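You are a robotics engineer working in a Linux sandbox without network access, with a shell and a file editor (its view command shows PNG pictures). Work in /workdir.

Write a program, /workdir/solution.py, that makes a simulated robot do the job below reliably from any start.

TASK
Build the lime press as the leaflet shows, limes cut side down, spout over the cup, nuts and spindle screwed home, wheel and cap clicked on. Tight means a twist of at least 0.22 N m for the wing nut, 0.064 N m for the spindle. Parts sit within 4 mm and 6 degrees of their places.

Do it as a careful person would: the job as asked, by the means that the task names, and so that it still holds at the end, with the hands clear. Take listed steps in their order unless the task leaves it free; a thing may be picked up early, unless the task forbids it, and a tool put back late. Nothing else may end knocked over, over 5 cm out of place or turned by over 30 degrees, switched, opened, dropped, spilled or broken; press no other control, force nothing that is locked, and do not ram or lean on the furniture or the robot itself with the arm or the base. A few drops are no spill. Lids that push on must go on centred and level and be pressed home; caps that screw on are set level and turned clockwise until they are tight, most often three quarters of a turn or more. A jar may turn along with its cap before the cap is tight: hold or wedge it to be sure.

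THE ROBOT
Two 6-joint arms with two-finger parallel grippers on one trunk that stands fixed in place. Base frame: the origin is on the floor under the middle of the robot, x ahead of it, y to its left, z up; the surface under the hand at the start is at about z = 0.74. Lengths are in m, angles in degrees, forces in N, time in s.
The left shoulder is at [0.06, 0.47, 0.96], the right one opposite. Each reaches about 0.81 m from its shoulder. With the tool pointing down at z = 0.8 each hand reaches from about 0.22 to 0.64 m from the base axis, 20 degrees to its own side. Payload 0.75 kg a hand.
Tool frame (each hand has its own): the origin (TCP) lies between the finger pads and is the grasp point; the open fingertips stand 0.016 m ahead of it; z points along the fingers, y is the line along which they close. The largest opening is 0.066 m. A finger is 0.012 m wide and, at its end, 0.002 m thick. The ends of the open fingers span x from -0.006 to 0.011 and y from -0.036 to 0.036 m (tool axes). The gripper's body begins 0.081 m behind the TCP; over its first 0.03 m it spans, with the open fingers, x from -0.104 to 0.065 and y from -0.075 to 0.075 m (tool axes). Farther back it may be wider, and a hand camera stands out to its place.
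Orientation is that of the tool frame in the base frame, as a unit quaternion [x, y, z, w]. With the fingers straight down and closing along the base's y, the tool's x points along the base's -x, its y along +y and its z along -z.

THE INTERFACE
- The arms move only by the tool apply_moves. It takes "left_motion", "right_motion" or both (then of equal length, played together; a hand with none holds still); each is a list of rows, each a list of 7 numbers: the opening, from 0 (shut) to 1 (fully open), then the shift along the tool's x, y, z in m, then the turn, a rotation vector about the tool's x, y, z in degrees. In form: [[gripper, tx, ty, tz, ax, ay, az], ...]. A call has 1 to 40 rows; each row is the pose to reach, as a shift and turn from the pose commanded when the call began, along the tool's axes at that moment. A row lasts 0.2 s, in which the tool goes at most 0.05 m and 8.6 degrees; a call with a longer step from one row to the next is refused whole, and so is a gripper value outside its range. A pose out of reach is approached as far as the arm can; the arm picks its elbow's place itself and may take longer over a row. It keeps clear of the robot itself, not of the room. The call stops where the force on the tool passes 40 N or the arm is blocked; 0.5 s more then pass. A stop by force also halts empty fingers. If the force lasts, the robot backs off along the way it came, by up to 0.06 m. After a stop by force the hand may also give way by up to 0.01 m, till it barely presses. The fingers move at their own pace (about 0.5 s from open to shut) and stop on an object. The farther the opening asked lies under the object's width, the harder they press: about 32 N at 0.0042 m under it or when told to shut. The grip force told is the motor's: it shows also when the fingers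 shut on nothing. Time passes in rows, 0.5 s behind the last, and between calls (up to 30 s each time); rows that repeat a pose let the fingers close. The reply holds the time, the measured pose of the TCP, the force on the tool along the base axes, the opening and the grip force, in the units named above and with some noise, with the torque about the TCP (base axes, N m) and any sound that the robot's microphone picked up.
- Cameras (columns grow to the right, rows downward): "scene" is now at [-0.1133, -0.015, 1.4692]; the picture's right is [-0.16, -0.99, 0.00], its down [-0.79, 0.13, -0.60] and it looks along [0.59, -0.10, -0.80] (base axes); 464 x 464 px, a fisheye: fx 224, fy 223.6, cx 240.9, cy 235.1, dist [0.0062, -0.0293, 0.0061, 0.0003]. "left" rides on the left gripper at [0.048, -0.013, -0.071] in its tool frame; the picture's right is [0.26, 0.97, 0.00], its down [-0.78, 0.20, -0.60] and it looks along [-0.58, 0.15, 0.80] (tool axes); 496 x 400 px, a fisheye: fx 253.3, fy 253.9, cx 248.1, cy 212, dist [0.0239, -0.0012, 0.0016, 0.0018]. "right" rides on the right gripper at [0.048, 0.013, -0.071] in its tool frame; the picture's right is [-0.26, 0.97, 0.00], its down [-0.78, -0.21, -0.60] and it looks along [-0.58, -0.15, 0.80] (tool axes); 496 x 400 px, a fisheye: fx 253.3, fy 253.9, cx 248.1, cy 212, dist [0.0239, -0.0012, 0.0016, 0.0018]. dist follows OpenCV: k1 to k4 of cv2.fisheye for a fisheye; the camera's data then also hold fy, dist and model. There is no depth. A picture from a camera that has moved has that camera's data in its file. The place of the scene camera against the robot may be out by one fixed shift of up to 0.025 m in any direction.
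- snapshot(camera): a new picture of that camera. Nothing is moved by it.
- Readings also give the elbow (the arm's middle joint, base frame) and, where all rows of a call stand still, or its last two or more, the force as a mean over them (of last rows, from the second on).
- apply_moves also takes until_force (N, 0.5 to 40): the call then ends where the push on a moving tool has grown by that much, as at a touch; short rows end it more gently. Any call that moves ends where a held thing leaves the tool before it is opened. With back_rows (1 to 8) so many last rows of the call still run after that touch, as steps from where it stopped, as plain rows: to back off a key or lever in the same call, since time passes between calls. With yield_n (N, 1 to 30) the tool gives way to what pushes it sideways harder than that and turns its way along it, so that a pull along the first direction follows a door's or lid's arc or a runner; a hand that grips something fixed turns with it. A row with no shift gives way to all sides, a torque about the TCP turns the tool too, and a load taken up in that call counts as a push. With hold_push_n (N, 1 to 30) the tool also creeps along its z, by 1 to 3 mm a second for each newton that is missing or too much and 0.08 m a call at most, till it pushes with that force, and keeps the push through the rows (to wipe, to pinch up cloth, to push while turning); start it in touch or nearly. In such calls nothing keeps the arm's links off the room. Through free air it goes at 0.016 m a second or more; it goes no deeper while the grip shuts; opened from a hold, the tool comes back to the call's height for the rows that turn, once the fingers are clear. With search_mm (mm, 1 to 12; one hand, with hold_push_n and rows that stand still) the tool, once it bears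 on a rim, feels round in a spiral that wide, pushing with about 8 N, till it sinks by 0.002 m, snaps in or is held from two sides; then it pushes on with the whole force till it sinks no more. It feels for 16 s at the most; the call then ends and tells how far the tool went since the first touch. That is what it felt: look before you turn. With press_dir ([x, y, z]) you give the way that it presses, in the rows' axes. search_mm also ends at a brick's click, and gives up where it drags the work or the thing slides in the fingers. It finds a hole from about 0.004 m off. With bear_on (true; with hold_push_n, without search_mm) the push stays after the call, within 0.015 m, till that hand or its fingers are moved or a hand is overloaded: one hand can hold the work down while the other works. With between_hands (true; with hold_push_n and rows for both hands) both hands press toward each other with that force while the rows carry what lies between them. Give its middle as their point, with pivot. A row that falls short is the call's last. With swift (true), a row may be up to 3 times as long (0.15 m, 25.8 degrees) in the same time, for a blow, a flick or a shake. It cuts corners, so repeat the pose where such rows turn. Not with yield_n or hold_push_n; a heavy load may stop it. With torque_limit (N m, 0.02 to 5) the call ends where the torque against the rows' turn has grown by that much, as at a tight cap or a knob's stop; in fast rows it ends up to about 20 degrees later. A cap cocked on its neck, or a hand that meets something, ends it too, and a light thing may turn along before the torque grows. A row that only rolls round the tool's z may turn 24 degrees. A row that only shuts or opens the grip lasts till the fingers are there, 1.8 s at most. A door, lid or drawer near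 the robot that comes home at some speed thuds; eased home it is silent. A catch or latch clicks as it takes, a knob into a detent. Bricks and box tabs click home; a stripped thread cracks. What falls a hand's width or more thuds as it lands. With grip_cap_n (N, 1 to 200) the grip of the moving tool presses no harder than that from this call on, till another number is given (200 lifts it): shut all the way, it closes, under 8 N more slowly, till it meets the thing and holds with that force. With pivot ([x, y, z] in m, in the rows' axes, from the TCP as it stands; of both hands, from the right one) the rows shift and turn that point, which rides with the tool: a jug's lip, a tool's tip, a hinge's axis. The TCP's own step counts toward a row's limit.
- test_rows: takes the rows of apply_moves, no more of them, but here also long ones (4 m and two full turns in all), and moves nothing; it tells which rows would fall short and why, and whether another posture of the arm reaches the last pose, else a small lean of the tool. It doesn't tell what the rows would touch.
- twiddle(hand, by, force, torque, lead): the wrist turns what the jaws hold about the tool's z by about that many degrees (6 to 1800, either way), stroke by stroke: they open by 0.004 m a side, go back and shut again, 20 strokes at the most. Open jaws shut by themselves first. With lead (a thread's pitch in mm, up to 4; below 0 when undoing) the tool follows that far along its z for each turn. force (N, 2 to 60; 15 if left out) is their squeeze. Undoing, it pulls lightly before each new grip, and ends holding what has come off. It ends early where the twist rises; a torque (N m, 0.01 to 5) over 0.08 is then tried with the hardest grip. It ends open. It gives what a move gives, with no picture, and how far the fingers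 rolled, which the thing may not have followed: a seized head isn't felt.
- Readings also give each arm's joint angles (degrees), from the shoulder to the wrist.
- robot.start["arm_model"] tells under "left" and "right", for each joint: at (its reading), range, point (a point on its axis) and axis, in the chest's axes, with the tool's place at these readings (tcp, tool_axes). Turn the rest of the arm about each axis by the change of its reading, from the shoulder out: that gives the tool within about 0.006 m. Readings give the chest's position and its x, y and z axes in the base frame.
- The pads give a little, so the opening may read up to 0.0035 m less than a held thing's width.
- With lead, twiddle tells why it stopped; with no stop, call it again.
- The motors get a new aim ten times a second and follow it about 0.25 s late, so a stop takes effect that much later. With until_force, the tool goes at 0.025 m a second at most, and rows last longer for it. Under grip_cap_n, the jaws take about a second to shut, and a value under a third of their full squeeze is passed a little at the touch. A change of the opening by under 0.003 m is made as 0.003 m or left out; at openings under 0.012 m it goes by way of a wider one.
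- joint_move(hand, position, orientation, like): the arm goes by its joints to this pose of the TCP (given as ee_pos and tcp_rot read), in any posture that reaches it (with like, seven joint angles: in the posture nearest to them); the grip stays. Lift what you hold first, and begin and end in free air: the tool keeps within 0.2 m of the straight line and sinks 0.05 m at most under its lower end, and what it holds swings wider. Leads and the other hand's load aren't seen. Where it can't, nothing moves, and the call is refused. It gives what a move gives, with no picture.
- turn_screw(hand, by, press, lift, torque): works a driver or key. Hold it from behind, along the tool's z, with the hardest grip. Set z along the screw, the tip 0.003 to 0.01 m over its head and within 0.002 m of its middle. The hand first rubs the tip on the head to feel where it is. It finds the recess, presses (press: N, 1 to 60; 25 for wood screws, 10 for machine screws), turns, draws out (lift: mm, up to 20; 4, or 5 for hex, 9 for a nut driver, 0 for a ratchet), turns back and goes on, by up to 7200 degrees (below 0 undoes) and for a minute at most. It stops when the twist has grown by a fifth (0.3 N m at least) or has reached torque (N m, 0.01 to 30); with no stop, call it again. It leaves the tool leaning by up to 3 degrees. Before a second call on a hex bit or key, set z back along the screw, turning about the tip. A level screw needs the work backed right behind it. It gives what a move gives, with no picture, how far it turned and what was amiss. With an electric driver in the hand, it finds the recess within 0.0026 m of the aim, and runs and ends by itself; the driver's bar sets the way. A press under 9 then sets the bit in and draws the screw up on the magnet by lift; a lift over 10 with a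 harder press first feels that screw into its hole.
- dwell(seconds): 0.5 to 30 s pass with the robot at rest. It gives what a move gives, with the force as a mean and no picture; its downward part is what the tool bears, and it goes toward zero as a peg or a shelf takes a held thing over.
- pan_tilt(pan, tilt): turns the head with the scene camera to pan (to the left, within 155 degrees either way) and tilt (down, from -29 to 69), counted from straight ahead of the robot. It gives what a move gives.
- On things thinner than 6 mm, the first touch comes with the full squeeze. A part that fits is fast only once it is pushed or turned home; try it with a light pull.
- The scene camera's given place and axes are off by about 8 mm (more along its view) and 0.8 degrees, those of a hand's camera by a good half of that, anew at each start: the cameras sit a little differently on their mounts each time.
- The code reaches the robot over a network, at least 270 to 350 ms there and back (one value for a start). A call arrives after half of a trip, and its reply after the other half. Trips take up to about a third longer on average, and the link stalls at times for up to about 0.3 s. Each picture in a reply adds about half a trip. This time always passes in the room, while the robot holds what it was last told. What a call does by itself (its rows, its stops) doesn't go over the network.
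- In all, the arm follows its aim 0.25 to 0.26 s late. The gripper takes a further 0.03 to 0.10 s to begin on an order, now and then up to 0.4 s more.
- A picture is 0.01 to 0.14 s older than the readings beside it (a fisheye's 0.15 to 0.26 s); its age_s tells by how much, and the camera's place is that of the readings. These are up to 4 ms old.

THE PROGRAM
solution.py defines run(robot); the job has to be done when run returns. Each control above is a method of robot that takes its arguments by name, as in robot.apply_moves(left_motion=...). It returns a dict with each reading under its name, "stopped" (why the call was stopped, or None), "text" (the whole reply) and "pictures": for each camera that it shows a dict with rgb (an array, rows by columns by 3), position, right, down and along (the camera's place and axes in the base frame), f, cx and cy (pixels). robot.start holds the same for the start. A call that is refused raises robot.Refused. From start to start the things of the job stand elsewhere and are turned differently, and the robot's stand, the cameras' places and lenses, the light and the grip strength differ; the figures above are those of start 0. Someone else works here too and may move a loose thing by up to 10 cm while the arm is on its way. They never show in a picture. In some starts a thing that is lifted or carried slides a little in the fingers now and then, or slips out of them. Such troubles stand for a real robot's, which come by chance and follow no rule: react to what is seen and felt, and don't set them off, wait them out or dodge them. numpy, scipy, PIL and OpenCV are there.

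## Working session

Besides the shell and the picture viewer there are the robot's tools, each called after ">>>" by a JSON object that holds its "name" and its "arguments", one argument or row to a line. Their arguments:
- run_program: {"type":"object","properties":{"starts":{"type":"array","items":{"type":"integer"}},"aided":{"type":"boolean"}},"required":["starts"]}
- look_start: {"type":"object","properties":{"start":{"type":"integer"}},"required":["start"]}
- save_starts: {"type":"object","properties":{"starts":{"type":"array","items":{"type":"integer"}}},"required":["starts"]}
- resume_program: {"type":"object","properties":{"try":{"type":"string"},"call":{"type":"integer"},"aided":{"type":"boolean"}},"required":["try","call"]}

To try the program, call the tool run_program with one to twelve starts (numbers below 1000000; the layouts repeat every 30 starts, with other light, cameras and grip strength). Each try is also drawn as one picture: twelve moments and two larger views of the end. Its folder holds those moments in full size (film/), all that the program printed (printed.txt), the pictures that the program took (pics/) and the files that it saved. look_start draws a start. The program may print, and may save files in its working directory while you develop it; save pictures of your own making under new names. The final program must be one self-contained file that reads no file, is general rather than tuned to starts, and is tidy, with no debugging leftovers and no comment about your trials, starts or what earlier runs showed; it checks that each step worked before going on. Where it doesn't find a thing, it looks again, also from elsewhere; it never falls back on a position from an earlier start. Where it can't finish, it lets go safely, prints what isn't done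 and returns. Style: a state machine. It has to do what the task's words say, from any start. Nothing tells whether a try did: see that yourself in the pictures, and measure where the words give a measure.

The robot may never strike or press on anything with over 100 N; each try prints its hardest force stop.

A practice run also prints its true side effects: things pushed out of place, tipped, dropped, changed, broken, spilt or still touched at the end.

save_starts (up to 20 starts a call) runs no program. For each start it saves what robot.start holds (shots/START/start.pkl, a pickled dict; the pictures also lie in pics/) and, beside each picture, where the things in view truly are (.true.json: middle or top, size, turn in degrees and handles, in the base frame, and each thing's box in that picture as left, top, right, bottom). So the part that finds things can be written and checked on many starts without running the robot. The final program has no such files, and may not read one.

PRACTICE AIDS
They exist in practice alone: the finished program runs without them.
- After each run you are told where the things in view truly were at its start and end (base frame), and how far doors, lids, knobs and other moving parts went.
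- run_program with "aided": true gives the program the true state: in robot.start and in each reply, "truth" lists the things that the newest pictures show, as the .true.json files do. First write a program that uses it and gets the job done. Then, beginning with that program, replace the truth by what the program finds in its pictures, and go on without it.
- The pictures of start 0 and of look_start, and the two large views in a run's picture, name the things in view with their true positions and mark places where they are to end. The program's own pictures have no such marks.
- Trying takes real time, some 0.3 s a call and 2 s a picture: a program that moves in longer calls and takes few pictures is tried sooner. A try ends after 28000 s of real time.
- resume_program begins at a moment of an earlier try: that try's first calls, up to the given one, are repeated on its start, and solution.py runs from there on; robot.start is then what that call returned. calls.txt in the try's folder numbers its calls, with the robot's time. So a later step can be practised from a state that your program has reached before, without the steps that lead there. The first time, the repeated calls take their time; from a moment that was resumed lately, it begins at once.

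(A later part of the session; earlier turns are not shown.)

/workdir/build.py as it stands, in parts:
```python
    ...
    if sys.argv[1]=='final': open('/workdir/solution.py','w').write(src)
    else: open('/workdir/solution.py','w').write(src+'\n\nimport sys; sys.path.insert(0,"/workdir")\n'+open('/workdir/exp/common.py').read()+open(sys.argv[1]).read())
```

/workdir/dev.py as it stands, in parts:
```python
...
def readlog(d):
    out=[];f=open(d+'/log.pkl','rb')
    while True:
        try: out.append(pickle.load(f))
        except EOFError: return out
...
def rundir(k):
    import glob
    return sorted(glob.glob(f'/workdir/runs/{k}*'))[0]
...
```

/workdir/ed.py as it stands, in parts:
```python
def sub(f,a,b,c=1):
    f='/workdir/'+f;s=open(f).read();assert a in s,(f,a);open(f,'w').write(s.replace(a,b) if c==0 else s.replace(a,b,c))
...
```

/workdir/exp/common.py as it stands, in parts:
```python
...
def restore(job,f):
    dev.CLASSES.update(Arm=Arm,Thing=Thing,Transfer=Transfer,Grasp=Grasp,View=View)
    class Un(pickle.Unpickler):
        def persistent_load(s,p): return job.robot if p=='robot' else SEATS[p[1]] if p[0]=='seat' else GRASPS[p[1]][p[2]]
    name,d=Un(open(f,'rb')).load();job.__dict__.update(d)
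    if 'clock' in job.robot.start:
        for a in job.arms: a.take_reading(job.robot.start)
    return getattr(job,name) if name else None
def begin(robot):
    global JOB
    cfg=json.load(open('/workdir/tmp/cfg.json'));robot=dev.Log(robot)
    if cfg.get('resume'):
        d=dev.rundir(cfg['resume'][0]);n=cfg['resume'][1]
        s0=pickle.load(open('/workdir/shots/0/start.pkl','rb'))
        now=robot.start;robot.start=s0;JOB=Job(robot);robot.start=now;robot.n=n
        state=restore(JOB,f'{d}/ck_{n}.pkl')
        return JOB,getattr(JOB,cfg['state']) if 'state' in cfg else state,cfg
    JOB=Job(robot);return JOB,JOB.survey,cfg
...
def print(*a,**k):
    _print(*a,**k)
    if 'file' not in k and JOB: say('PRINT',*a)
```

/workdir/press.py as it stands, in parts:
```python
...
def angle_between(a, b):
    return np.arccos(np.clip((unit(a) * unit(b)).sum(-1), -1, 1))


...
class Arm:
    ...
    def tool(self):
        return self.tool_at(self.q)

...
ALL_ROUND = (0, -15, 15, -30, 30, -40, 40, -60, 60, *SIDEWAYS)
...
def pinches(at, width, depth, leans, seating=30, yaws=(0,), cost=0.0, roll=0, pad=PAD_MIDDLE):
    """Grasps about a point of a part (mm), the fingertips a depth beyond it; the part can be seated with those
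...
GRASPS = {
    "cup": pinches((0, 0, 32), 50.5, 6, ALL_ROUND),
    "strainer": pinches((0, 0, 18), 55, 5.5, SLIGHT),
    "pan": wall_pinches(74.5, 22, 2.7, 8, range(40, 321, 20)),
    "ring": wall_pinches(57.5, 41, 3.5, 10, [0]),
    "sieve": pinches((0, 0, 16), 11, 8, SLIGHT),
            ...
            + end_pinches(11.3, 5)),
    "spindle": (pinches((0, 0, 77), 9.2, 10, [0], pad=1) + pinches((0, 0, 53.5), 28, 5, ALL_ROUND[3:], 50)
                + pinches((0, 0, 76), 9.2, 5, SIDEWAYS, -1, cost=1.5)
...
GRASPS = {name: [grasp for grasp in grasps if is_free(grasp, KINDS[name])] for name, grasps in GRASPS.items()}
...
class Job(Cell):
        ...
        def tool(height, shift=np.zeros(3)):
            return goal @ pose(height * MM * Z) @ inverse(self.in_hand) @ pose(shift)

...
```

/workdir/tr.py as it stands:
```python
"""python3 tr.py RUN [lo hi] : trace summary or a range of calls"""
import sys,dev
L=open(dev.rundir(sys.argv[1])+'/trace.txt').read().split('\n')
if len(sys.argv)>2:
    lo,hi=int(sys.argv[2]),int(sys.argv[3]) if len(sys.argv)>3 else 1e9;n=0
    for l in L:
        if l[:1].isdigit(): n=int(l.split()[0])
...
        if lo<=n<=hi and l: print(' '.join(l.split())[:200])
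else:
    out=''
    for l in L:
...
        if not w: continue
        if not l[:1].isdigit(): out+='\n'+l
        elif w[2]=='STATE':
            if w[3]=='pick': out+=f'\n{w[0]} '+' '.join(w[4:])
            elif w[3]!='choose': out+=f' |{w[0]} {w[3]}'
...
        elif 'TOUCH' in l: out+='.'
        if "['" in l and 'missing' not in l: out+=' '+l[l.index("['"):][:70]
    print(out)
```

View /workdir/tmp/a.png

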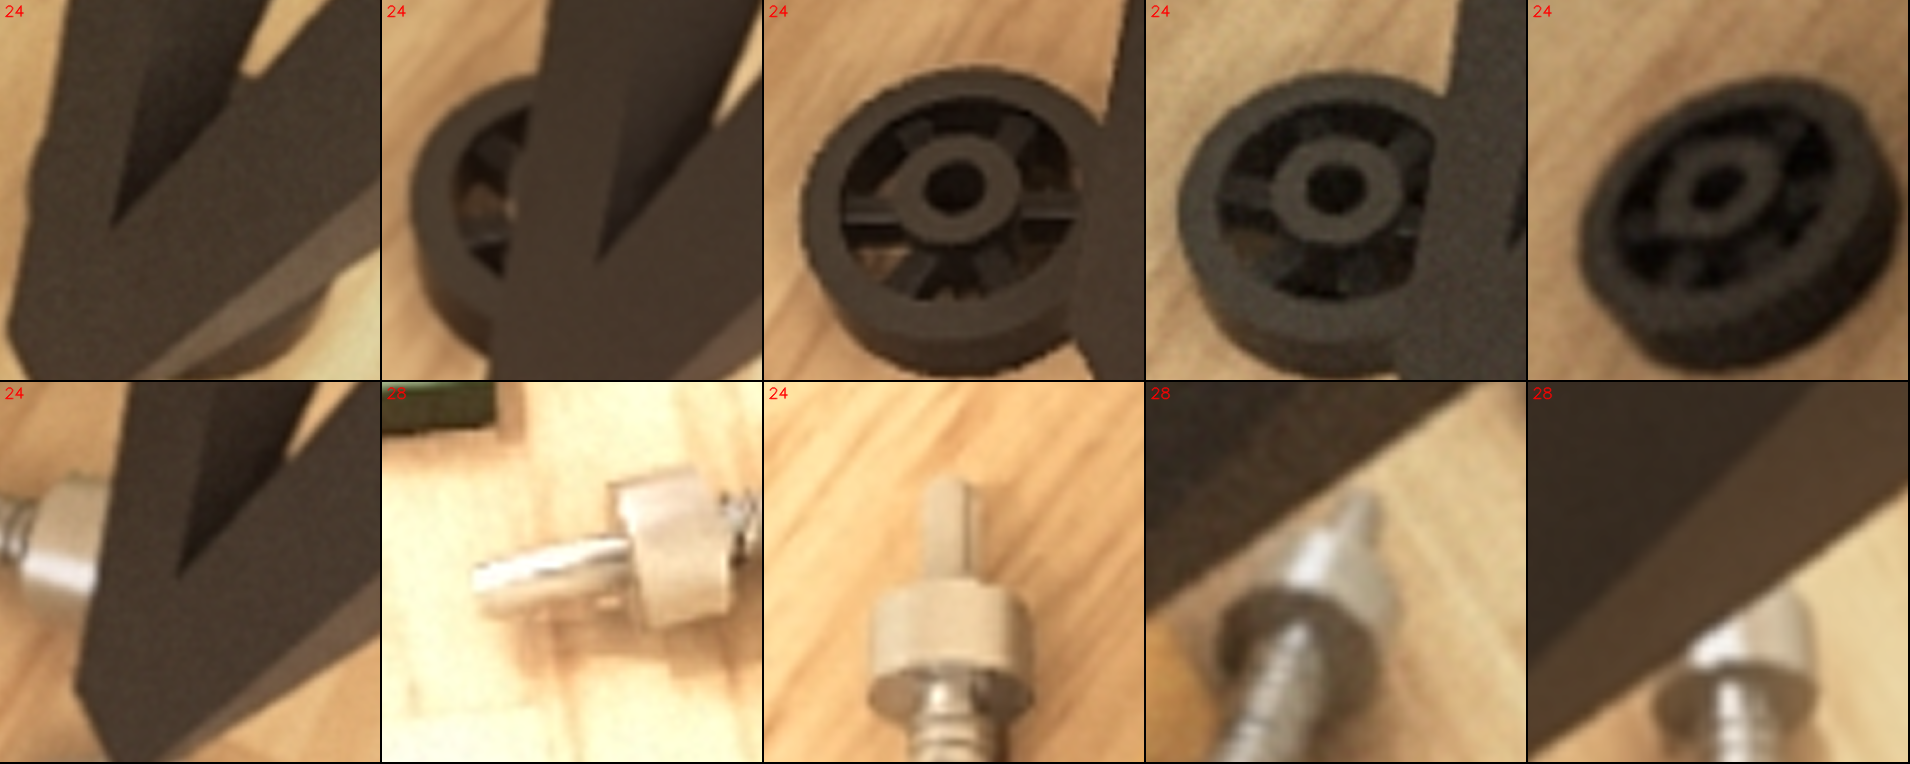

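```bash
cd /workdir && python3 tr.py 025 723 765 | cut -c1-170; echo ...; python3 tr.py 025 812 833 | cut -c1-200
```

```text
723 1482s/817 l 4 [275.8 -6. 783.9] err [-0.7 0.5 2.5] [-0.1 -0.2 0.2] F [-0.7 -3.1 -5. ] op15.6
723 1482s/817 STATE insert left nut seat w17 lean0
725 1492s/827 l 39 [489.3 290.2 981.9] err [-0.2 -0.6 0.4] [ 0.4 0. -0.1] F [ 6.4 -3. -0.5] op15.6
726 1492s/828 fit HELD nut [726] 0.40 [-0.9 0.2 0.4] [ 0.8 5.1 -10.7] 0.1s
726 1492s/828 fit base [726] 0.48 [-0.4 -0.2 -0.2] [0.1 0. 0. ] 0.1s
727 1495s/830 l 5 [514.1 273. 963.3] err [2.1 0.2 1.6] [-0.2 0.5 0.2] F [-5. 2.8 -0.1] op15.6
728 1495s/831 fit HELD nut [728] 0.48 [ 1.2 -0.3 -1. ] [-0.9 -4.6 -1.1] 0.1s
728 1495s/831 fit base [726, 728] 0.52 [-0. 0. -0.] [0. 0. 0.] 0.1s
729 1498s/833 l 3 [515. 274.6 958.9] err [ 0.3 -2.1 0.5] [ 0.1 0.1 -0.2] F [-5.9 1.3 -2.2] op15.6
730 1499s/834 l 2 [515. 274.6 955.9] err [ 0.5 -0.3 0.2] [-0.1 0.1 -0. ] F [13.8 -5.9 1.1] op15.6
731 1500s/835 l 1 [515. 274.6 955.9] err [ 0.1 -0.3 0.7] [ 0.2 0.1 -0. ] F [13. -5.7 1.4] op15.6
732 1502s/837 l 4 TOUCH [515. 274.6 948.4] err [-0.1 0.3 -1.6] [ 0.2 -0.1 0.1] F [ 1.5 -1.4 2.8] op15.6
732 1502s/837 STATE screw left nut seat w17 lean0
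733 1503s/839 l 1 TOUCH [514.9 274.8 947. ] err [ 0.1 -0.1 -1.5] [ 0.1 -0.2 0.1] F [13.4 -6.1 1. ] op15.6
734 1505s/842 l 2 TOUCH [514.9 274.8 944. ] err [-0.4 -0.5 -2.3] [ 0.3 -0.3 0.3] F [ 4.4 -1.9 6.9] op15.3
735 1506s/845 l 2 TOUCH [514.9 274.8 941. ] err [-0.4 -0.5 -5.1] [ 0.3 -0.3 0.5] F [ 3.5 -2.4 11.7] op15.3
735 1506s/845 NOTE sunk h187.6 q6=-69.2 lag-0.16 Mz-0.08 Fz11.7 op15.3
736 1506s/846 fit HELD nut [736] 0.52 [ 0.8 -0.3 -0.3] [-0.4 -2.1 -2.4] 0.1s
736 1506s/846 NOTE looked h187.0 q6=-69.2 lag-0.16 Mz-0.08 Fz11.7 op15.3
737 1510s/853 NOTE stroke 0.0 h185.7 q6=109.7 lag0.94 Mz0.03 Fz12.7 op15.0
738 1511s/854 l open 50.0 -> 49.6 sq0 moved [ 1.4 -0.4 2.9]
740 1514s/857 fit base [740] 0.39 [-0.1 0.4 0. ] [ 0. -0. 0.] 0.1s
740 1514s/857 fit nut [740] 0.39 [ 0.1 -0.1 -1.5] [-0.2 0.2 -8.4] 0.0s
740 1514s/857 NOTE seen h187.2 q6=-68.8 lag-0.57 Mz0.02 Fz-0.9 op49.6
741 1516s/858 l 3 [514.8 274. 945.4] err [0.9 0.2 1.3] [-0.3 0.1 0.2] F [-0.5 -1.3 -5. ] op49.6
742 1517s/860 l open 0.0 -> 14.6 sq32 moved [-0. -0.1 -1.8]
743 1519s/863 l 1 TOUCH [514.8 274. 943.9] err [ 0.7 0. -1.9] [ 0.2 -0. 0.1] F [ 3. -0.6 0.8] op14.6
744 1521s/868 NOTE stroke 1.0 h186.9 q6=110.6 lag0.69 Mz0.03 Fz-0.3 op14.6
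745 1523s/870 l open 50.0 -> 49.6 sq0 moved [ 0. -0. -0.2]
747 1525s/873 fit base [747] 0.43 [0.3 0.2 0.1] [ 0.1 0. -0. ] 0.1s
747 1525s/873 fit nut [747] 0.45 [ 0.8 -0.9 -0.2] [-0.4 -0.2 -0.3] 0.0s
747 1525s/873 NOTE seen h187.3 q6=-68.3 lag-0.38 Mz0.01 Fz-2.8 op49.6
748 1527s/873 l 2 [514.2 272.5 945.4] err [-0.6 -0.2 -4.3] [ 0.5 -0.2 -0. ] F [-1.7 0.9 -3.2] op49.6
749 1529s/876 l open 0.0 -> 14.6 sq32 moved [-0.2 0.4 0. ]
750 1531s/879 l 3 TOUCH [514.2 272.5 943.9] err [-1. 0.1 -5.5] [ 0.5 -0.3 -0. ] F [ 1.7 -1. 14.2] op14.6
751 1534s/885 NOTE stroke 2.0 h186.5 q6=110.7 lag0.69 Mz0.00 Fz12.8 op14.6
752 1535s/886 l open 50.0 -> 49.6 sq0 moved [-1.4 0.5 5.4]
754 1538s/889 fit base [754] 0.43 [-0.4 -0.2 0.1] [-0.1 -0. 0.1] 0.1s
754 1538s/889 fit nut [754] 0.41 [0.6 0.2 0.8] [0. 0.2 0.5] 0.0s
754 1538s/889 NOTE seen h185.6 q6=-68.2 lag-0.43 Mz-0.03 Fz1.2 op49.6
755 1540s/889 l 2 [515.5 274.5 943.7] err [0.8 1.2 2.7] [-0.3 0.1 -0. ] F [-7.7 3.2 -1.7] op49.6
756 1541s/891 l open 0.0 -> 14.6 sq32 moved [-0. -0.8 -0.3]
757 1544s/897 NOTE stroke 3.0 h185.1 q6=112.0 lag0.44 Mz0.02 Fz-0.4 op14.6
758 1545s/898 l open 50.0 -> 49.6 sq0 moved [ 1.3 0.5 -0.7]
760 1548s/900 fit base [760] 0.43 [-0.4 0. -0.3] [ 0. 0.1 -0.1] 0.1s
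760 1548s/900 fit nut [760] 0.46 [ 0.1 -0.8 -1.1] [ 0.1 -0.5 1.3] 0.0s
760 1548s/900 NOTE seen h185.9 q6=-67.4 lag-0.22 Mz0.01 Fz-1.7 op49.6
761 1550s/901 l 2 [514.3 273.2 944.2] err [-0.7 -1.6 -2. ] [ 0.3 -0.4 0. ] F [ 7.1 -2.1 -1.9] op49.6
762 1552s/904 l open 0.0 -> 14.6 sq32 moved [ 0.1 1.9 -0.1]
763 1554s/910 NOTE stroke 4.0 h185.4 q6=112.1 lag0.70 Mz0.05 Fz-3.3 op14.6
764 1556s/911 l open 50.0 -> 49.6 sq0 moved [-0.7 0.7 -0.1]
...
812 1643s/1032 l 2 [513.9 275.7 939.6] err [-0.7 -0.7 1.3] [-0. 0.2 -0.1] F [ 3.6 -1.7 -2.6] op49.6
813 1644s/1035 l open 0.0 -> 15.0 sq32 moved [-0.3 0.4 -0.2]
814 1647s/1041 NOTE stroke 11.0 h180.9 q6=-19.2 lag0.45 Mz0.01 Fz0.1 op15.0
815 1649s/1047 NOTE stroke 11.1 h180.7 q6=25.8 lag0.53 Mz0.06 Fz0.0 op15.0
816 1652s/1052 NOTE stroke 11.2 h180.7 q6=70.9 lag0.40 Mz0.04 Fz-0.5 op15.0
817 1654s/1058 NOTE stroke 11.3 h180.6 q6=115.4 lag0.91 Mz0.14 Fz1.1 op15.0
818 1656s/1060 l open 50.0 -> 49.6 sq0 moved [ 1. -0.3 -0.2]
820 1658s/1062 fit base [820] 0.43 [-0.4 -0.1 -0.5] [-0.1 0. -0. ] 0.1s
820 1658s/1062 fit nut [820] 0.41 [1.1 0.3 0.5] [ 0.1 -0.2 2.5] 0.0s
820 1658s/1062 NOTE seen h179.7 q6=-63.4 lag-0.26 Mz-0.02 Fz-2.6 op49.6
821 1660s/1063 l 1 [513.3 275.1 938.7] err [-1.6 0.3 -2.7] [ 0.3 -0.3 -0.1] F [ 6.6 -2.4 -0.6] op49.6
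822 1662s/1065 l open 0.0 -> 15.0 sq32 moved [ 0.1 -0.3 -0.1]
823 1664s/1071 NOTE stroke 12.0 h179.4 q6=-29.8 lag0.09 Mz0.05 Fz-0.1 op15.0 stopped in row 7 (left hand): the torque grew by the amount
824 1666s/1074 NOTE again 0.35 h179.4 q6=-27.3 lag0.09 Mz0.05 Fz0.4 op15.0 stopped in row 4 (left hand): the torque grew by the amount
825 1668s/1076 l open 50.0 -> 50.0 sq0 moved [-0.5 -0.3 0. ]
826 1670s/1077 l 4 [513.7 275.4 971.2] err [1.6 0.5 2.6] [-0. 0.3 0.4] F [ 0.2 0.2 -4.6] op50.0
828 1673s/1080 l 8 [510.9 305.7 973.5] err [-1.1 -0.1 0.5] [-0.1 0.2 0.2] F [1.5 0.3 3. ] op50.0
829 1673s/1081 fit base [827, 829] 0.42 [ 0.4 -0. 0.4] [ 0. -0.1 -0.1] 0.2s
829 1673s/1081 fit nut [827, 829] 0.40 [-1.4 -0.4 -0.5] [-0. 0. -3.7] 0.1s
829 1673s/1081 NOTE end h180.3 q6=-23.0 lag-0.08 Mz0.00 Fz3.0 op50.0
829 1673s/1081 STATE choose
829 1673s/1083 STATE pick right nut stage w39 lean50
830 1680s/1086 l 14 [ 300. 400. 1030.] err [-0.5 0.1 -0.8] [ 0.1 -0.5 0.1] F [ 6.3 -2.6 3.3] op50.0
831 1687s/1090 r 30 [ 391.6 -426.1 793.8] err [-0. 1. -1.] [-0.2 -0.2 0.2] F [-2.1 -0.5 3.1] op66.0
832 1687s/1091 fit nut [832] 0.48 [ 0.3 1.5 -0.7] [-0.2 2.4 0. ] 0.1s
833 1690s/1092 r 3 [ 364.2 -441.7 778.8] err [ 0.3 1.9 -1.1] [-0.5 -0.2 -0.5] F [0.9 0.9 3.6] op53.0
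```

```bash
cd /workdir && python3 tr.py 025 560 608 | cut -c1-170
```

```text
560 1151s/521 l open 0.0 -> 29.6 sq32 moved [-0.4 0.1 -0. ]
561 1152s/523 l 4 [311.6 8.6 784.8] err [ 0.7 -0.5 7.4] [ 0.5 0.6 -0.1] F [ 1.7 -2.5 -8.1] op29.6
561 1152s/523 STATE insert left crossbar seat w30 lean0
562 1158s/527 l 20 [436.6 207.4 982.4] err [ 0.2 -0.1 3. ] [ 0.8 0.1 -0.3] F [10.5 -7.4 -1.9] op29.6
563 1158s/529 fit HELD crossbar [563] 0.58 [ 0.1 -0.2 0. ] [ 0.3 -0.2 0.1] 0.1s
563 1158s/529 fit base [563] 0.44 [ 0.5 0.1 -0.1] [-0. 0. 0.2] 0.0s
564 1161s/531 l 5 [462.2 191.4 963.6] err [-0.6 -0.4 1.4] [0.4 0.2 0.1] F [-10. 6.3 -5.1] op29.6
565 1161s/532 fit HELD crossbar [565] 0.58 [ 0.2 -0.2 0. ] [ 0.4 -0.2 0.1] 0.1s
565 1161s/532 fit base [563, 565] 0.48 [-0. -0. -0.1] [ 0. -0. -0.] 0.1s
566 1163s/534 l 2 [462.2 191.3 960.2] err [-0.6 0.3 1.9] [ 0.1 -0. 0.2] F [11.2 -7.6 -1.3] op29.6
567 1164s/535 l 1 [462.2 191.3 957.2] err [ 0.1 0.1 -0. ] [ 0.1 -0. 0. ] F [ 5.8 -3.7 -3.8] op29.6
568 1166s/537 l 5 TOUCH [462.1 191.3 948.7] err [ 0.6 0. -0.1] [-0.2 -0.1 -0.3] F [ 0.7 -1. -0.4] op29.6
569 1169s/540 l 6 TOUCH [462.1 191.2 920.7] err [ 1.1 0.3 -16.2] [-1.6 -0.2 -0.1] F [-2.2 1.8 21.8] op29.6
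570 1170s/542 l open 37.0 -> 36.7 sq0 moved [ 0. -1.1 14.2]
571 1173s/543 l 6 [462.4 192.3 980.6] err [ 0.8 1.1 -2.3] [-0.1 -0.1 0. ] F [ 1.3 -0.1 -4.8] op36.7
571 1173s/543 STATE check left crossbar seat w30 lean0
572 1174s/544 l open 66.0 -> 65.6 sq0 moved [-0. 0.2 -0.7]
574 1177s/547 l 5 [438.6 208.5 988.6] err [ 0.4 2. -3.3] [-0.5 -0. 0.1] F [ 9.2 -6.5 2.6] op65.6
575 1177s/548 fit base [573, 575] 0.50 [ 0. 0.4 -0.2] [ 0. -0. -0.1] 0.2s
575 1177s/548 fit crossbar [573, 575] 0.34 [-2.3 1.8 -9.5] [ 1.4 -5. 0.9] 0.2s
575 1177s/548 CHECK crossbar [-1.4 3.2 9.6] [ 5. -1.4 -1.1] False
575 1177s/548 STATE choose
575 1177s/548 STATE pick left crossbar seat w30 lean0
576 1186s/553 l 28 [441.9 211.3 979.2] err [ 1.6 1.2 -1. ] [0.3 0.1 0.1] F [ 1.6 -1.1 3. ] op65.6
577 1186s/554 fit crossbar [577] 0.58 [-4.5 0.4 -2.7] [ 2.4 -6. -1.3] 0.1s
578 1188s/555 l 3 [470.1 199.3 964.2] err [1.3 0.8 0.5] [ 0.1 -0. 0.1] F [-10.3 5.8 -4. ] op43.5
579 1188s/556 fit crossbar [577, 579] 0.57 [ 1. 0.8 -2.1] [-1.1 0.8 0.4] 0.2s
580 1190s/557 l 2 [467.4 197.9 965. ] err [ 0.5 -0.3 -1.5] [0.3 0.5 0.1] F [10.4 -6.2 1.4] op43.5
581 1193s/559 l 7 [467.4 197.9 939.6] err [-0.5 -0.4 0.2] [ 0.3 0.1 -0.3] F [ 2.1 -0.6 2.9] op43.5
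582 1194s/560 l 2 TOUCH [467.4 197.9 935.6] err [-2.1 -0.2 0.3] [-0. -0.4 -0. ] F [ 0.3 -0.7 1.9] op43.5
583 1196s/562 l open 0.0 -> 29.9 sq32 moved [-0.1 0.2 0.4]
584 1197s/565 l 4 [468.5 199.7 962.4] err [-1. -0.3 6. ] [-0.8 -0.2 0. ] F [ 1.4 -1.2 -8.7] op29.9
584 1197s/565 STATE insert left crossbar seat w30 lean0
585 1205s/571 l 30 [436.3 206.1 982.3] err [1.1 0.1 2.8] [ 0.5 0.2 -0.3] F [10.2 -6.8 -1.7] op29.9
586 1205s/572 fit HELD crossbar [586] 0.56 [-0.2 -0.1 -1. ] [-0.2 -0.1 -0.1] 0.1s
586 1205s/572 fit base [586] 0.43 [-0.2 0.2 -0.3] [ 0. -0. -0.] 0.0s
587 1208s/575 l 5 [461.9 189.7 962.5] err [-0.3 -0.5 3.2] [0.6 0.1 0. ] F [-9.7 5.9 -5.1] op29.9
588 1208s/576 fit HELD crossbar [588] 0.59 [ 0.1 -0.3 -1.5] [ 0.4 0.1 -0.3] 0.1s
588 1208s/576 fit base [586, 588] 0.50 [ 0.1 0. -0.1] [0. 0. 0.] 0.1s
589 1210s/577 l 1 [461.8 189.5 958.6] err [ 0.7 -1. 3.1] [ 0.5 -0. 0. ] F [13.2 -8.9 -1.7] op29.9
590 1211s/579 l 1 [461.8 189.5 955.6] err [ 0.7 -0.8 0. ] [ 0.3 -0. -0. ] F [ 8.4 -5.7 -1.6] op29.9
591 1212s/580 l 1 [461.8 189.5 955.6] err [ 0.6 -0.8 -0.2] [ 0.3 -0. 0. ] F [ 7.7 -5.1 -3.2] op29.9
592 1213s/581 l 1 [461.8 189.5 955.6] err [0.8 0. 1. ] [-0.1 0.2 -0. ] F [13. -7.8 -1.6] op29.9
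593 1214s/582 l 1 [461.8 189.5 955.6] err [ 0.7 0.1 -1. ] [-0.1 0.2 -0.1] F [-8.1 5.7 -6.2] op29.9
594 1216s/583 l 1 [461.8 189.5 955.6] err [-0.9 0.5 -0.3] [-0.1 0.1 0.1] F [-0.1 1.1 -1.5] op29.9
595 1218s/586 l 5 TOUCH [461.8 189.4 947.1] err [-1.2 1.6 -4.9] [-0.3 -0.1 0.2] F [ 4.1 -3.3 11.9] op29.9
596 1220s/588 l 2 [461.8 189.5 962.1] err [-0.1 -0.4 2.2] [ 0.1 -0.1 0.1] F [ 1.2 -0.5 -7.7] op29.9
597 1220s/589 fit HELD crossbar [597] 0.58 [ 0.1 -0.3 -1.5] [ 0.3 0.1 -0.2] 0.1s
597 1220s/590 fit base [586, 597] 0.47 [ 0. 0. -0.1] [ 0. -0. 0.] 0.1s
598 1222s/591 l 1 [461.9 189.5 958.7] err [ 0.2 1. -0.5] [-0.2 0.1 -0.2] F [-3.4 2.8 -1.9] op29.9
599 1223s/592 l 2 [461.9 189.5 955.7] err [0.3 0.7 2.1] [0.2 0. 0.3] F [-4.6 2.5 -2.8] op29.9
600 1224s/593 l 2 [461.9 189.5 955.7] err [-0.2 -0. 1.2] [ 0.3 -0.1 -0. ] F [10.2 -7. -3.5] op29.9
601 1226s/595 l 4 TOUCH [461.9 189.5 947.2] err [ 0.8 -1.3 1.6] [ 0.1 0.2 -0.1] F [ 1.1 -0.6 -2.9] op29.9
602 1229s/598 l 6 TOUCH [461.8 189.4 919.2] err [ 0.4 -0.7 -0.7] [-0.1 0.2 -0. ] F [ 1.1 -0.7 1. ] op29.9
603 1230s/599 l open 37.0 -> 36.7 sq0 moved [-0. 0.5 0.3]
604 1233s/600 l 6 [461.8 189.9 977.6] err [ 0.5 -0.4 -3.5] [-0.6 0. -0.3] F [ 0.3 -0.2 -4.3] op36.7
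604 1233s/600 STATE check left crossbar seat w30 lean0
605 1234s/601 l open 66.0 -> 66.0 sq0 moved [ 0.1 0.4 -1.1]
607 1237s/603 l 5 [436.9 206.7 987.2] err [ 0.3 0.1 -3.7] [-0.5 0.1 0.1] F [ 9.7 -5.9 2.4] op66.0
608 1237s/604 fit base [606, 608] 0.48 [ 0. -0.3 0. ] [-0.1 0. 0.1] 0.1s
608 1237s/604 fit crossbar [606, 608] 0.55 [ 0.9 -0.1 0.6] [ 0.1 0.3 -0.2] 0.2s
608 1237s/604 CHECK crossbar [ 0.1 -1. -0.6] [-0.3 -0.1 0.2] True
608 1237s/604 STATE choose
608 1237s/605 STATE pick right washer stage w21 lean0
```

```bash
cd /workdir && cat ed.py cfg.sh tr.py && python3 - <<'E'
from ed import *
sub('src/55_grasps.py','pinches((0, 0, 53.5), 28, 5, ALL_ROUND[3:], 50)','pinches((0, 0, 53.5), 28, 10, ALL_ROUND[3:], 50)')
E
cp exp/x1.py exp/x2.py && bash cfg.sh '{"resume":["025",959],"state":"choose","troubles":0}' exp/x2.py && python3 -c "
import press as P,numpy as np
for g in P.GRASPS['spindle']: print(round(g.width*1e3),round(P.angle_between(g.tool[:3,2],-P.Z)/P.DEG),g.seating,(g.tool[:3,3]*1e3).round(1))
" && timeout 300 python3 mock.py | tail -5; python3 tr.py mock | grep -E "STATE|NOTE" | cut -c1-120 | head -30
```

```text
def sub(f,a,b,c=1):
    f='/workdir/'+f;s=open(f).read();assert a in s,(f,a);open(f,'w').write(s.replace(a,b) if c==0 else s.replace(a,b,c))
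def span(f,a,b,new):
    f='/workdir/'+f;s=open(f).read();i=s.index(a);j=s.index(b,i+1) if b else len(s);open(f,'w').write(s[:i]+new+s[j:])
echo "$1" > /workdir/tmp/cfg.json; cd /workdir && python3 build.py ${2:-exp/full.py}
"""python3 tr.py RUN [lo hi] : trace summary or a range of calls"""
import sys,dev
L=open(dev.rundir(sys.argv[1])+'/trace.txt').read().split('\n')
if len(sys.argv)>2:
    lo,hi=int(sys.argv[2]),int(sys.argv[3]) if len(sys.argv)>3 else 1e9;n=0
    for l in L:
        if l[:1].isdigit(): n=int(l.split()[0])
        l=l.split("['stops so")[0]
        if lo<=n<=hi and l: print(' '.join(l.split())[:200])
else:
    out=''
    for l in L:
        l=l.split("['stops so")[0];w=l.split()
        if not w: continue
        if not l[:1].isdigit(): out+='\n'+l
        elif w[2]=='STATE':
            if w[3]=='pick': out+=f'\n{w[0]} '+' '.join(w[4:])
            elif w[3]!='choose': out+=f' |{w[0]} {w[3]}'
        elif w[2]=='NOTE': out+='\n   '+w[0]+' '+' '.join(w[3:]);continue
        elif w[2] in('CHECK','PRINT') or 'missing' in l: out+=' '+' '.join(w[2:])
        elif 'TOUCH' in l: out+='.'
        if "['" in l and 'missing' not in l: out+=' '+l[l.index("['"):][:70]
    print(out)
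9 0 0.0 [ 1.  0. 83.]
28 30 1.44 [ 5.8  0.  57.1]
28 30 1.44 [-0.2  0.  60.3]
28 40 2.5600000000000005 [ 6.3  0.  56. ]
28 40 2.5600000000000005 [-1.4  0.  60.2]
28 60 inf [ 6.8  0.  53.7]
28 60 inf [-3.6  0.  59.3]
28 50 4.0 [ 6.7  0.  54.9]
28 50 4.0 [-2.5  0.  59.8]
28 70 inf [ 6.7  0.  52.5]
28 70 inf [-4.5  0.  58.6]
28 90 inf [ 6.   0.  50.3]
28 90 inf [-6.   0.  56.7]
28 110 inf [ 4.5  0.  48.4]
28 110 inf [-6.7  0.  54.5]
28 130 inf [ 2.5  0.  47.2]
28 130 inf [-6.7  0.  52.1]
9 50 inf [10.5  0.  80.6]
9 50 inf [-6.4  0.  85.5]
9 70 inf [11.4  0.  76.8]
9 70 inf [-9.2  0.  82.8]
9 90 inf [11.   0.  72.8]
9 90 inf [-11.    0.   79.2]
14 70 inf [11.4  0.  30.8]
14 70 inf [-9.2  0.  36.8]
14 90 inf [11.   0.  26.8]
14 90 inf [-11.    0.   33.2]
14 110 inf [ 9.2  0.  23.2]
14 110 inf [-11.4   0.   29.2]
14 130 inf [ 6.4  0.  20.5]
14 130 inf [-10.5   0.   25.4]
14 50 inf [11.2  0.  17.3]
14 50 inf [-7.1  0.  22.2]
14 70 inf [12.4  0.  13.1]
14 70 inf [-10.2   0.   19.1]
14 90 inf [12.   0.   8.8]
14 90 inf [-12.    0.   15.2]
14 110 inf [10.2  0.   4.9]
14 110 inf [-12.4   0.   10.9]
14 130 inf [7.1 0.  1.8]
14 130 inf [-11.2   0.    6.7]
clock 1915.2 calls 959 cpu 1 real 0
```

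```bash
cd /workdir && python3 - <<'E'
from ed import *
sub('exp/common.py',"state=restore(JOB,f'{d}/ck_{n}.pkl')","state=restore(JOB,f'{d}/ck_{n}.pkl');JOB.troubles=0")
E
bash cfg.sh '{"resume":["025",959],"state":"choose","troubles":0}' exp/x2.py && timeout 300 python3 mock.py | tail -5; python3 tr.py mock | cut -c1-150 | head -40
```

```text
insert: the spindle isn't where it should be
clock 76.39999999999998 calls 991 cpu 6 real 5

959 right spindle stage w28 lean110. |969 put_down.
976 left spindle seat w28 lean40. |986 insert PRINT insert: the spindle isn't where it should be PRINT clock 76.39999999999998 calls 991 cpu 6 real 5
```

>>> {"name": "resume_program", "arguments": {
  "try": "025_start0",
  "call": 959
}}

```text
start 0: the program ran to its end; ended at 1976 s after 24 calls; force stops 0; side effects: none; picture: runs/026_start0/film.png
truly, at the start (base frame, m): screw press base middle [0.397, 0.083, 0.837], turned -88.0 degrees; juice cup middle [0.22, -0.076, 0.76], turned 32.0 degrees; pip strainer middle [0.262, 0.252, 0.751], turned -103.0 degrees; juice pan middle [0.433, 0.302, 0.754], turned -85.0 degrees; slotted press ring middle [0.464, 0.468, 0.765], turned 86.0 degrees; brass sieve middle [0.311, 0.543, 0.752], turned -69.0 degrees; lime half middle [0.226, 0.108, 0.753], turned 24.0 degrees; lime half middle [0.223, -0.21, 0.761], turned 65.0 degrees; lime half middle [0.446, -0.39, 0.753], turned 23.0 degrees; press plate middle [0.237, 0.391, 0.759], turned -97.0 degrees; crossbar middle [0.365, -0.211, 0.75], turned -90.0 degrees; brass sleeve middle [0.54, 0.011, 0.765], turned 100.0 degrees; washer middle [0.447, -0.22, 0.757], turned -90.0 degrees; brass sleeve middle [0.316, -0.175, 0.765], turned 30.0 degrees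; washer middle [0.447, -0.26, 0.757], turned -90.0 degrees; wing nut middle [0.369, -0.455, 0.748], turned -150.0 degrees
truly, at the end (base frame, m): screw press base middle [0.426, 0.215, 0.837], turned -122.0 degrees; juice cup middle [0.368, 0.252, 0.774], turned -5.0 degrees; pip strainer middle [0.369, 0.252, 0.794], turned -90.0 degrees; juice pan middle [0.45, 0.2, 0.82], turned -122.0 degrees; slotted press ring middle [0.463, 0.192, 0.841], turned 3.0 degrees; brass sieve middle [0.46, 0.191, 0.828], turned -160.0 degrees; press plate middle [0.465, 0.191, 0.865], turned -98.0 degrees; crossbar middle [0.463, 0.193, 0.912], turned 58.0 degrees; washer middle [0.512, 0.272, 0.919], turned -83.0 degrees; washer middle [0.412, 0.112, 0.919], turned -21.0 degrees; wing nut middle [0.269, -0.01, 0.751], turned -135.0 degrees; wing nut middle [0.512, 0.272, 0.932], turned 22.0 degrees; spindle middle [0.307, -0.05, 0.753], turned -49.0 degrees; hand wheel middle [0.229, -0.385, 0.748], turned 62.0 degrees; end cap middle [0.363, -0.07, 0.749], turned -89.0 degrees; small lime board middle [0.252, -0.235, 0.744], turned -90.0 degrees
pick: the left arm can't reach
clock 1975.6 calls 983 cpu 5 real 680
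```

```bash
cd /workdir; python3 tr.py 026 959 1030
```

```text
959 1918s/646 STATE choose
959 1918s/647 STATE pick right spindle stage w28 lean110
961 1922s/649 l 34 [ 300. 400. 1030.] err [ -64.5 -283. -10.4] [ 1.3 0.4 -134.6] F [ 8.6 -8.7 2.6] op50.3
962 1928s/651 r 23 [ 634.2 -284. 808.8] err [0.7 0.9 2.2] [-0.4 0.3 0.4] F [0.8 0.5 3.3] op66.0
963 1928s/653 fit spindle [963] 0.28 [ 0.5 1.5 -0.4] [ 1.2 -0. 3.3] 0.1s
964 1930s/654 r 2 [ 653.6 -301. 793.8] err [0. 2.7 1.4] [-0.7 0.3 -0.1] F [-11.7 -2.1 2.1] op42.2
965 1930s/655 fit spindle [963, 965] 0.27 [ 0. 0.1 -0.5] [ 0.4 -0. 1.2] 0.1s
966 1932s/655 r 2 [ 656.1 -303.6 790.4] err [3.1 1.9 3.1] [-0.5 0.3 -0.1] F [ 5.2 1.4 -2.7] op42.2
967 1934s/656 r 6 [ 656.1 -303.6 766.3] err [-0.1 1.1 1.2] [-0.3 -0. -0. ] F [-10.8 -2.8 2.5] op42.2
968 1936s/657 r 2 TOUCH [ 656.1 -303.6 762.3] err [-0.6 0.3 0.2] [ 0.2 -0.1 -0. ] F [1.4 0.6 3.5] op42.2
969 1937s/657 r open 0.0 -> 26.5 sq32 moved [0.4 0. 0.2]
970 1939s/658 r 4 [ 656.1 -303. 787. ] err [3.9 4.5 7.8] [-0.3 0.5 0.1] F [11.6 2.7 -8.1] op26.5
970 1939s/658 STATE put_down right spindle stage w28 lean110
972 1950s/665 l 35 [ 300. 400. 1030.] err [ -67.1 -268.2 -36.5] [ 0.7 -0.3 -126.4] F [-7. 8.2 -5.9] op50.3
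973 1957s/669 r 24 [311. -36.2 786.5] err [1. 1.9 0.1] [-0.2 0. -0.2] F [-0.6 0.2 2.8] op26.5
974 1957s/670 fit HELD spindle [974] 0.30 [ 0.2 0.2 -0.2] [-0. -2.3 -0. ] 0.1s
975 1959s/671 r 4 [311.1 -35.6 766.9] err [ 2.8 1.4 -0.4] [-0.1 0. 0.3] F [-4.1 -5.9 2.1] op26.5
976 1960s/671 r 1 [311.1 -35.6 766.9] err [2.9 1.2 0. ] [-0. 0.1 0.3] F [-3.4 -5.8 1.9] op26.5
977 1962s/672 r 4 TOUCH [311.1 -35.6 759.4] err [ 1.4 1.6 -0.8] [-0.2 -0.1 -0.2] F [-4. -4.8 2.3] op26.5
978 1964s/673 r open 35.0 -> 34.3 sq0 moved [-2.1 -1.7 -0.3]
979 1966s/674 r 5 [311.3 -35.4 800.7] err [-1.1 0.7 0.6] [-0.1 -0. 0.3] F [ 0. 0.4 -5.7] op34.3
980 1966s/674 fit spindle [980] 0.34 [ 3. 1.7 -0.3] [-0.2 -0.6 -0.5] 0.0s
980 1966s/674 STATE choose
980 1966s/675 STATE pick left spindle seat w28 lean40
981 1974s/678 r 26 [ 300. -400. 1030.] err [-1. -4.2 -1.9] [ 0.3 -0.6 -0. ] F [6.2 2.4 1. ] op34.3
982 1976s/679 l 21 [279.2 -33.9 804.7] err [ 65.8 -90.7 -299.8] [ 14.4 -42.5 -33.7] F [ 5.3 -5.2 4. ] op66.0
983 1976s/680 fit spindle [983] 0.34 [-0.7 0. 0. ] [ 0.1 0.1 -1.7] 0.1s
983 1976s/680 PRINT pick: the left arm can't reach
983 1976s/680 PRINT clock 1975.6 calls 983 cpu 5 real 680
```

View /workdir/runs/026_start0/film.png

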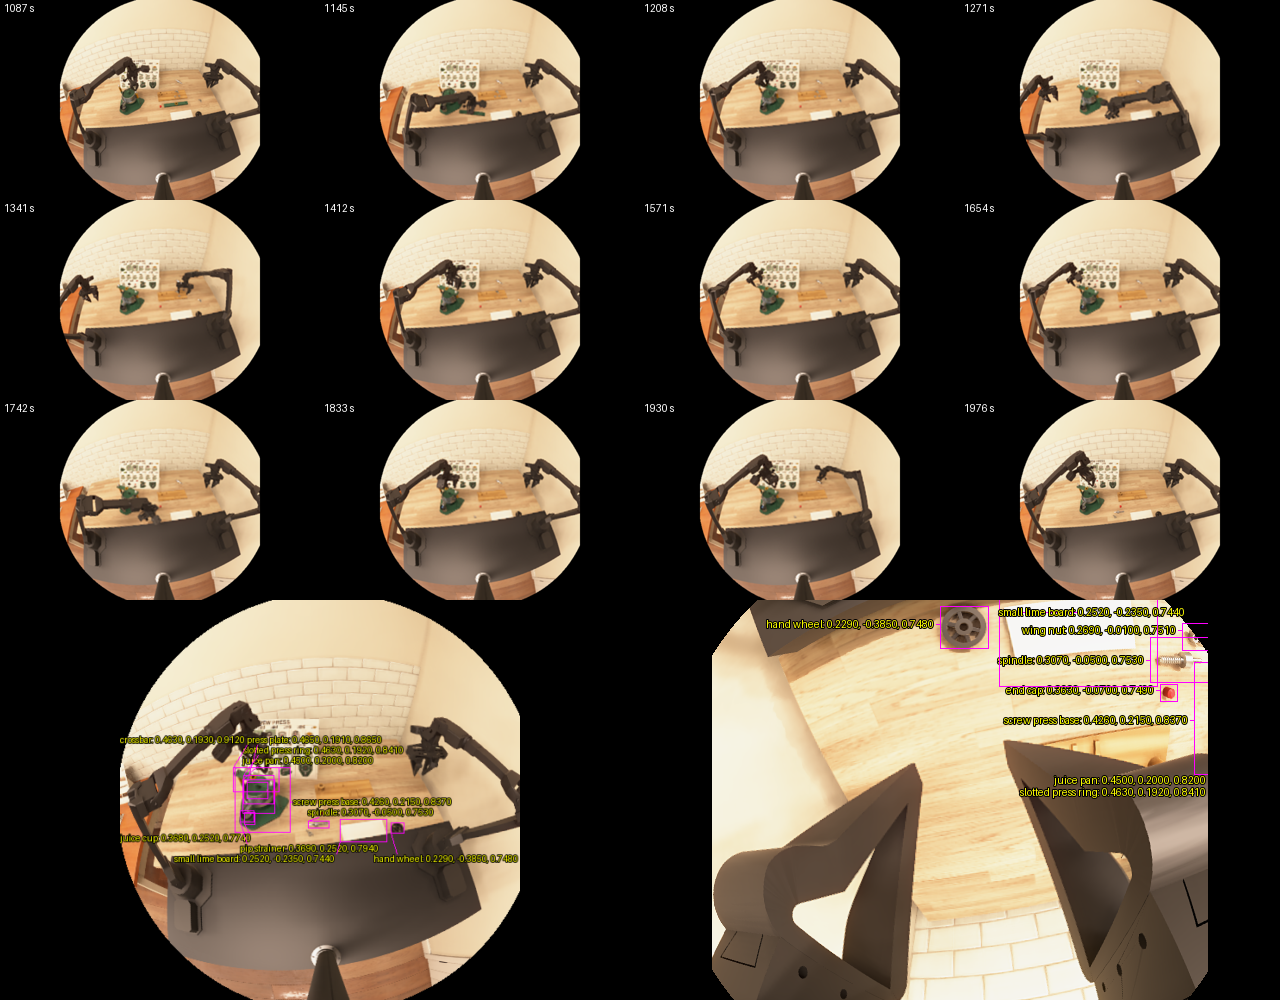

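```bash
cd /workdir && python3 - <<'E'
import dev,numpy as np
L=dev.readlog(dev.rundir('026'))
for e in L[:4]:
    print(e[0],e[1],{k:(np.array(v).round(3)[[0,-1]].tolist(),len(v)) if isinstance(v,list) else v for k,v in (e[2] or {}).items()}); print(e[3].get('text','')[:1100]);print()
E
diff <(sed -n 1,959p runs/025_start0/calls.txt) <(sed -n 1,959p runs/026_start0/calls.txt) | head -8; sed -n '530,535p;700p;800p;823,826p;850p;860,866p;870p;900p;950,962p' runs/025_start0/calls.txt | tr '\n' ';'; echo;  sed -n '530,535p;700p;800p;823,826p;850p;860,866p;870p;900p;950,962p' runs/026_start0/calls.txt | tr '\n' ';'
```

```text
0 start {}
taken

960 apply_moves {'left_motion': ([[0.758, -0.009, -0.007, -0.014, -0.005, 0.246, 6.945], [0.758, -0.109, -0.305, -0.059, 0.757, -1.028, 177.664]], 40)}
clock: 1920.8
left_ee_pos: [0.3597, 0.1151, 1.0415]
left_tcp_rot: [0.927, -0.374, -0.007, 0.025]
left_contact_force: [8.4, -9.4, 2.2]
left_moment: [-0.11, -0.24, 0.05]
left_opening: 0.0503
left_grip_force: 0.0
left_joint angles: [48.5, 21.0, 0.0, 64.7, 3.0, 93.7, -175.2]
left_elbow: [0.1681, 0.3481, 1.219]
left hand out of reach, approached as far as the arm can: row 1 (row 1: joint 6 at its end (1 is at the shoulder); short by 0.011 m and 5.0 degrees)
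right_ee_pos: [0.2969, -0.4071, 1.0284]
right_tcp_rot: [0.001, 1.0, -0.013, 0.009]
right_contact_force: [-0.6, 0.0, 0.0]
right_moment: [0.02, -0.03, -0.06]
right_opening: 0.0462
right_grip_force: 0.0
right_joint angles: [16.3, -21.6, 0.0, 117.9, -1.7, 83.2, 16.5]
right_elbow: [0.0068, -0.4851, 1.261]
left joints allow a turn about the tool's z of: [0.0, -350.0]
chest position: [0.0, 0.0001, 0.9601]
chest axes: [[1.0, 0.0, 0.0], [0.0, 1.0, 0.0], [0.0, 0.0, 1.0]]
head pan, tilt: [-9.2, 53.4]
stops so far: 1

961 apply_moves {'left_motion': ([[0.758, 0.0, 0.0, 0.0, 0.0, 0.0, -0.0], [0.758, 0.0, 0.0, 0.0, 0.0, 0.0, -0.0]], 1)}
clock: 1921.8
left_ee_pos: [0.3597, 0.1154, 1.0415]
left_tcp_rot: [0.928, -0.373, -0.007, 0.025]
left_contact_force: [8.6, -8.7, 2.6]
left_mean force: [7.54, -8.89, 2.05]
left_moment: [-0.08, -0.2, 0.07]
left_opening: 0.0503
left_grip_force: 0.1
left_joint angles: [48.5, 21.0, 0.0, 64.8, 3.0, 93.7, -175.2]
left_elbow: [0.1681, 0.3481, 1.219]
right_ee_pos: [0.2969, -0.4071, 1.0284]
right_tcp_rot: [0.001, 1.0, -0.013, 0.009]
right_contact_force: [-0.4, -0.9, -0.2]
right_mean force: [0.14, -0.1, 0.29]
right_moment: [0.01, -0.01, 0.0]
right_opening: 0.0462
right_grip_force: 0.1
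right_joint angles: [16.3, -21.6, 0.0, 117.9, -1.7, 83.2, 16.5]
right_elbow: [0.0068, -0.4851, 1.261]
left joints allow a turn about the tool's z of: [0.0, -350.0]
chest position: [0.0, 0.0001, 0.9601]
chest axes: [[1.0, 0.0, 0.0], [0.0, 1.0, 0.0], [0.0, 0.0, 1.0]]
head pan, tilt: [-9.2, 53.4]
stops so far: 1

962 apply_moves {'right_motion': ([[1.0, -0.032, 0.013, -0.007, -2.205, -0.908, -3.989], [1.0, -0.326, 0.13, 0.233, -11.937, -23.265, -49.899]], 26)}
clock: 1927.9
left_ee_pos: [0.3592, 0.1164, 1.0421]
left_tcp_rot: [0.928, -0.373, -0.008, 0.025]
left_contact_force: [6.1, -6.4, 0.6]
left_mean force: [5.9, -6.59, 1.28]
left_moment: [-0.04, -0.13, 0.04]
left_opening: 0.0503
left_grip_force: 0.1
left_joint angles: [48.5, 20.8, 0.0, 64.9, 3.0, 93.7, -175.2]
left_elbow: [0.168, 0.349, 1.2189]
right_ee_pos: [0.629, -0.2832, 0.8026]
right_tcp_rot: [-0.42, 0.882, 0.082, 0.196]
right_contact_force: [0.8, 0.5, 3.3]
right_mean force: [1.4, 0.32, 2.76]
right_moment: [-0.04, 0.19, 0.07]
right_opening: 0.066
right_grip_force: 0.1
right_joint angles: [13.7, 47.4, 0.0, 69.4, 19.7, 44.4, -49.2]
right_elbow: [0.314, -0.4081, 1.1189]
right joints allow a turn about the tool's z of: [220.0, -120.0]
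chest position: [0.0, 0.0001, 0.9601]
chest axes: [[1.0, 0.0, 0.0], [0.0, 1.0, 0.0], [0.0, 0.0, 1.0]]
head pan, tilt: [-9.2, 53.4]
stops so far: 1

762,913c762,913
< 762 1551.8 s apply_moves
< 763 1554.5 s apply_moves
< 764 1556.0 s apply_moves
< 765 1558.6 s apply_moves
< 766 1558.9 s snapshot
< 767 1560.5 s apply_moves
< 768 1562.3 s apply_moves
530 1084.6 s snapshot;531 1087.3 s apply_moves;532 1087.6 s snapshot;533 1092.7 s apply_moves;534 1099.0 s apply_moves;535 1099.3 s snapshot;700 1430.5 s apply_moves;800 1621.2 s apply_moves;823 1664.4 s apply_moves;824 1666.1 s apply_moves;825 1667.5 s apply_moves;826 1669.6 s apply_moves;850 1719.1 s snapshot;860 1747.5 s apply_moves;861 1752.7 s apply_moves;862 1753.0 s snapshot;863 1755.7 s apply_moves;864 1756.0 s snapshot;865 1757.7 s apply_moves;866 1759.1 s apply_moves;870 1765.1 s apply_moves;900 1813.1 s apply_moves;950 1899.1 s apply_moves;951 1901.5 s apply_moves;952 1903.9 s apply_moves;953 1906.8 s apply_moves;954 1908.4 s apply_moves;955 1909.8 s apply_moves;956 1911.6 s apply_moves;957 1911.9 s snapshot;958 1915.2 s apply_moves;959 1915.5 s snapshot;960 1924.8 s apply_moves;961 1930.9 s apply_moves;962 1931.2 s snapshot;
530 1084.6 s snapshot;531 1087.3 s apply_moves;532 1087.6 s snapshot;533 1092.7 s apply_moves;534 1099.0 s apply_moves;535 1099.3 s snapshot;700 1430.5 s apply_moves;800 1620.4 s apply_moves;823 1663.8 s apply_moves;824 1666.0 s apply_moves;825 1667.4 s apply_moves;826 1669.4 s apply_moves;850 1718.7 s snapshot;860 1746.4 s apply_moves;861 1751.5 s apply_moves;862 1751.8 s snapshot;863 1754.6 s apply_moves;864 1754.9 s snapshot;865 1756.5 s apply_moves;866 1758.0 s apply_moves;870 1764.0 s apply_moves;900 1812.6 s apply_moves;950 1900.2 s apply_moves;951 1902.6 s apply_moves;952 1905.2 s apply_moves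;953 1907.6 s apply_moves;954 1911.0 s apply_moves;955 1912.6 s apply_moves;956 1914.4 s apply_moves;957 1914.7 s snapshot;958 1918.0 s apply_moves;959 1918.2 s snapshot;960 1920.8 s apply_moves;961 1921.8 s apply_moves;962 1927.9 s apply_moves;
```

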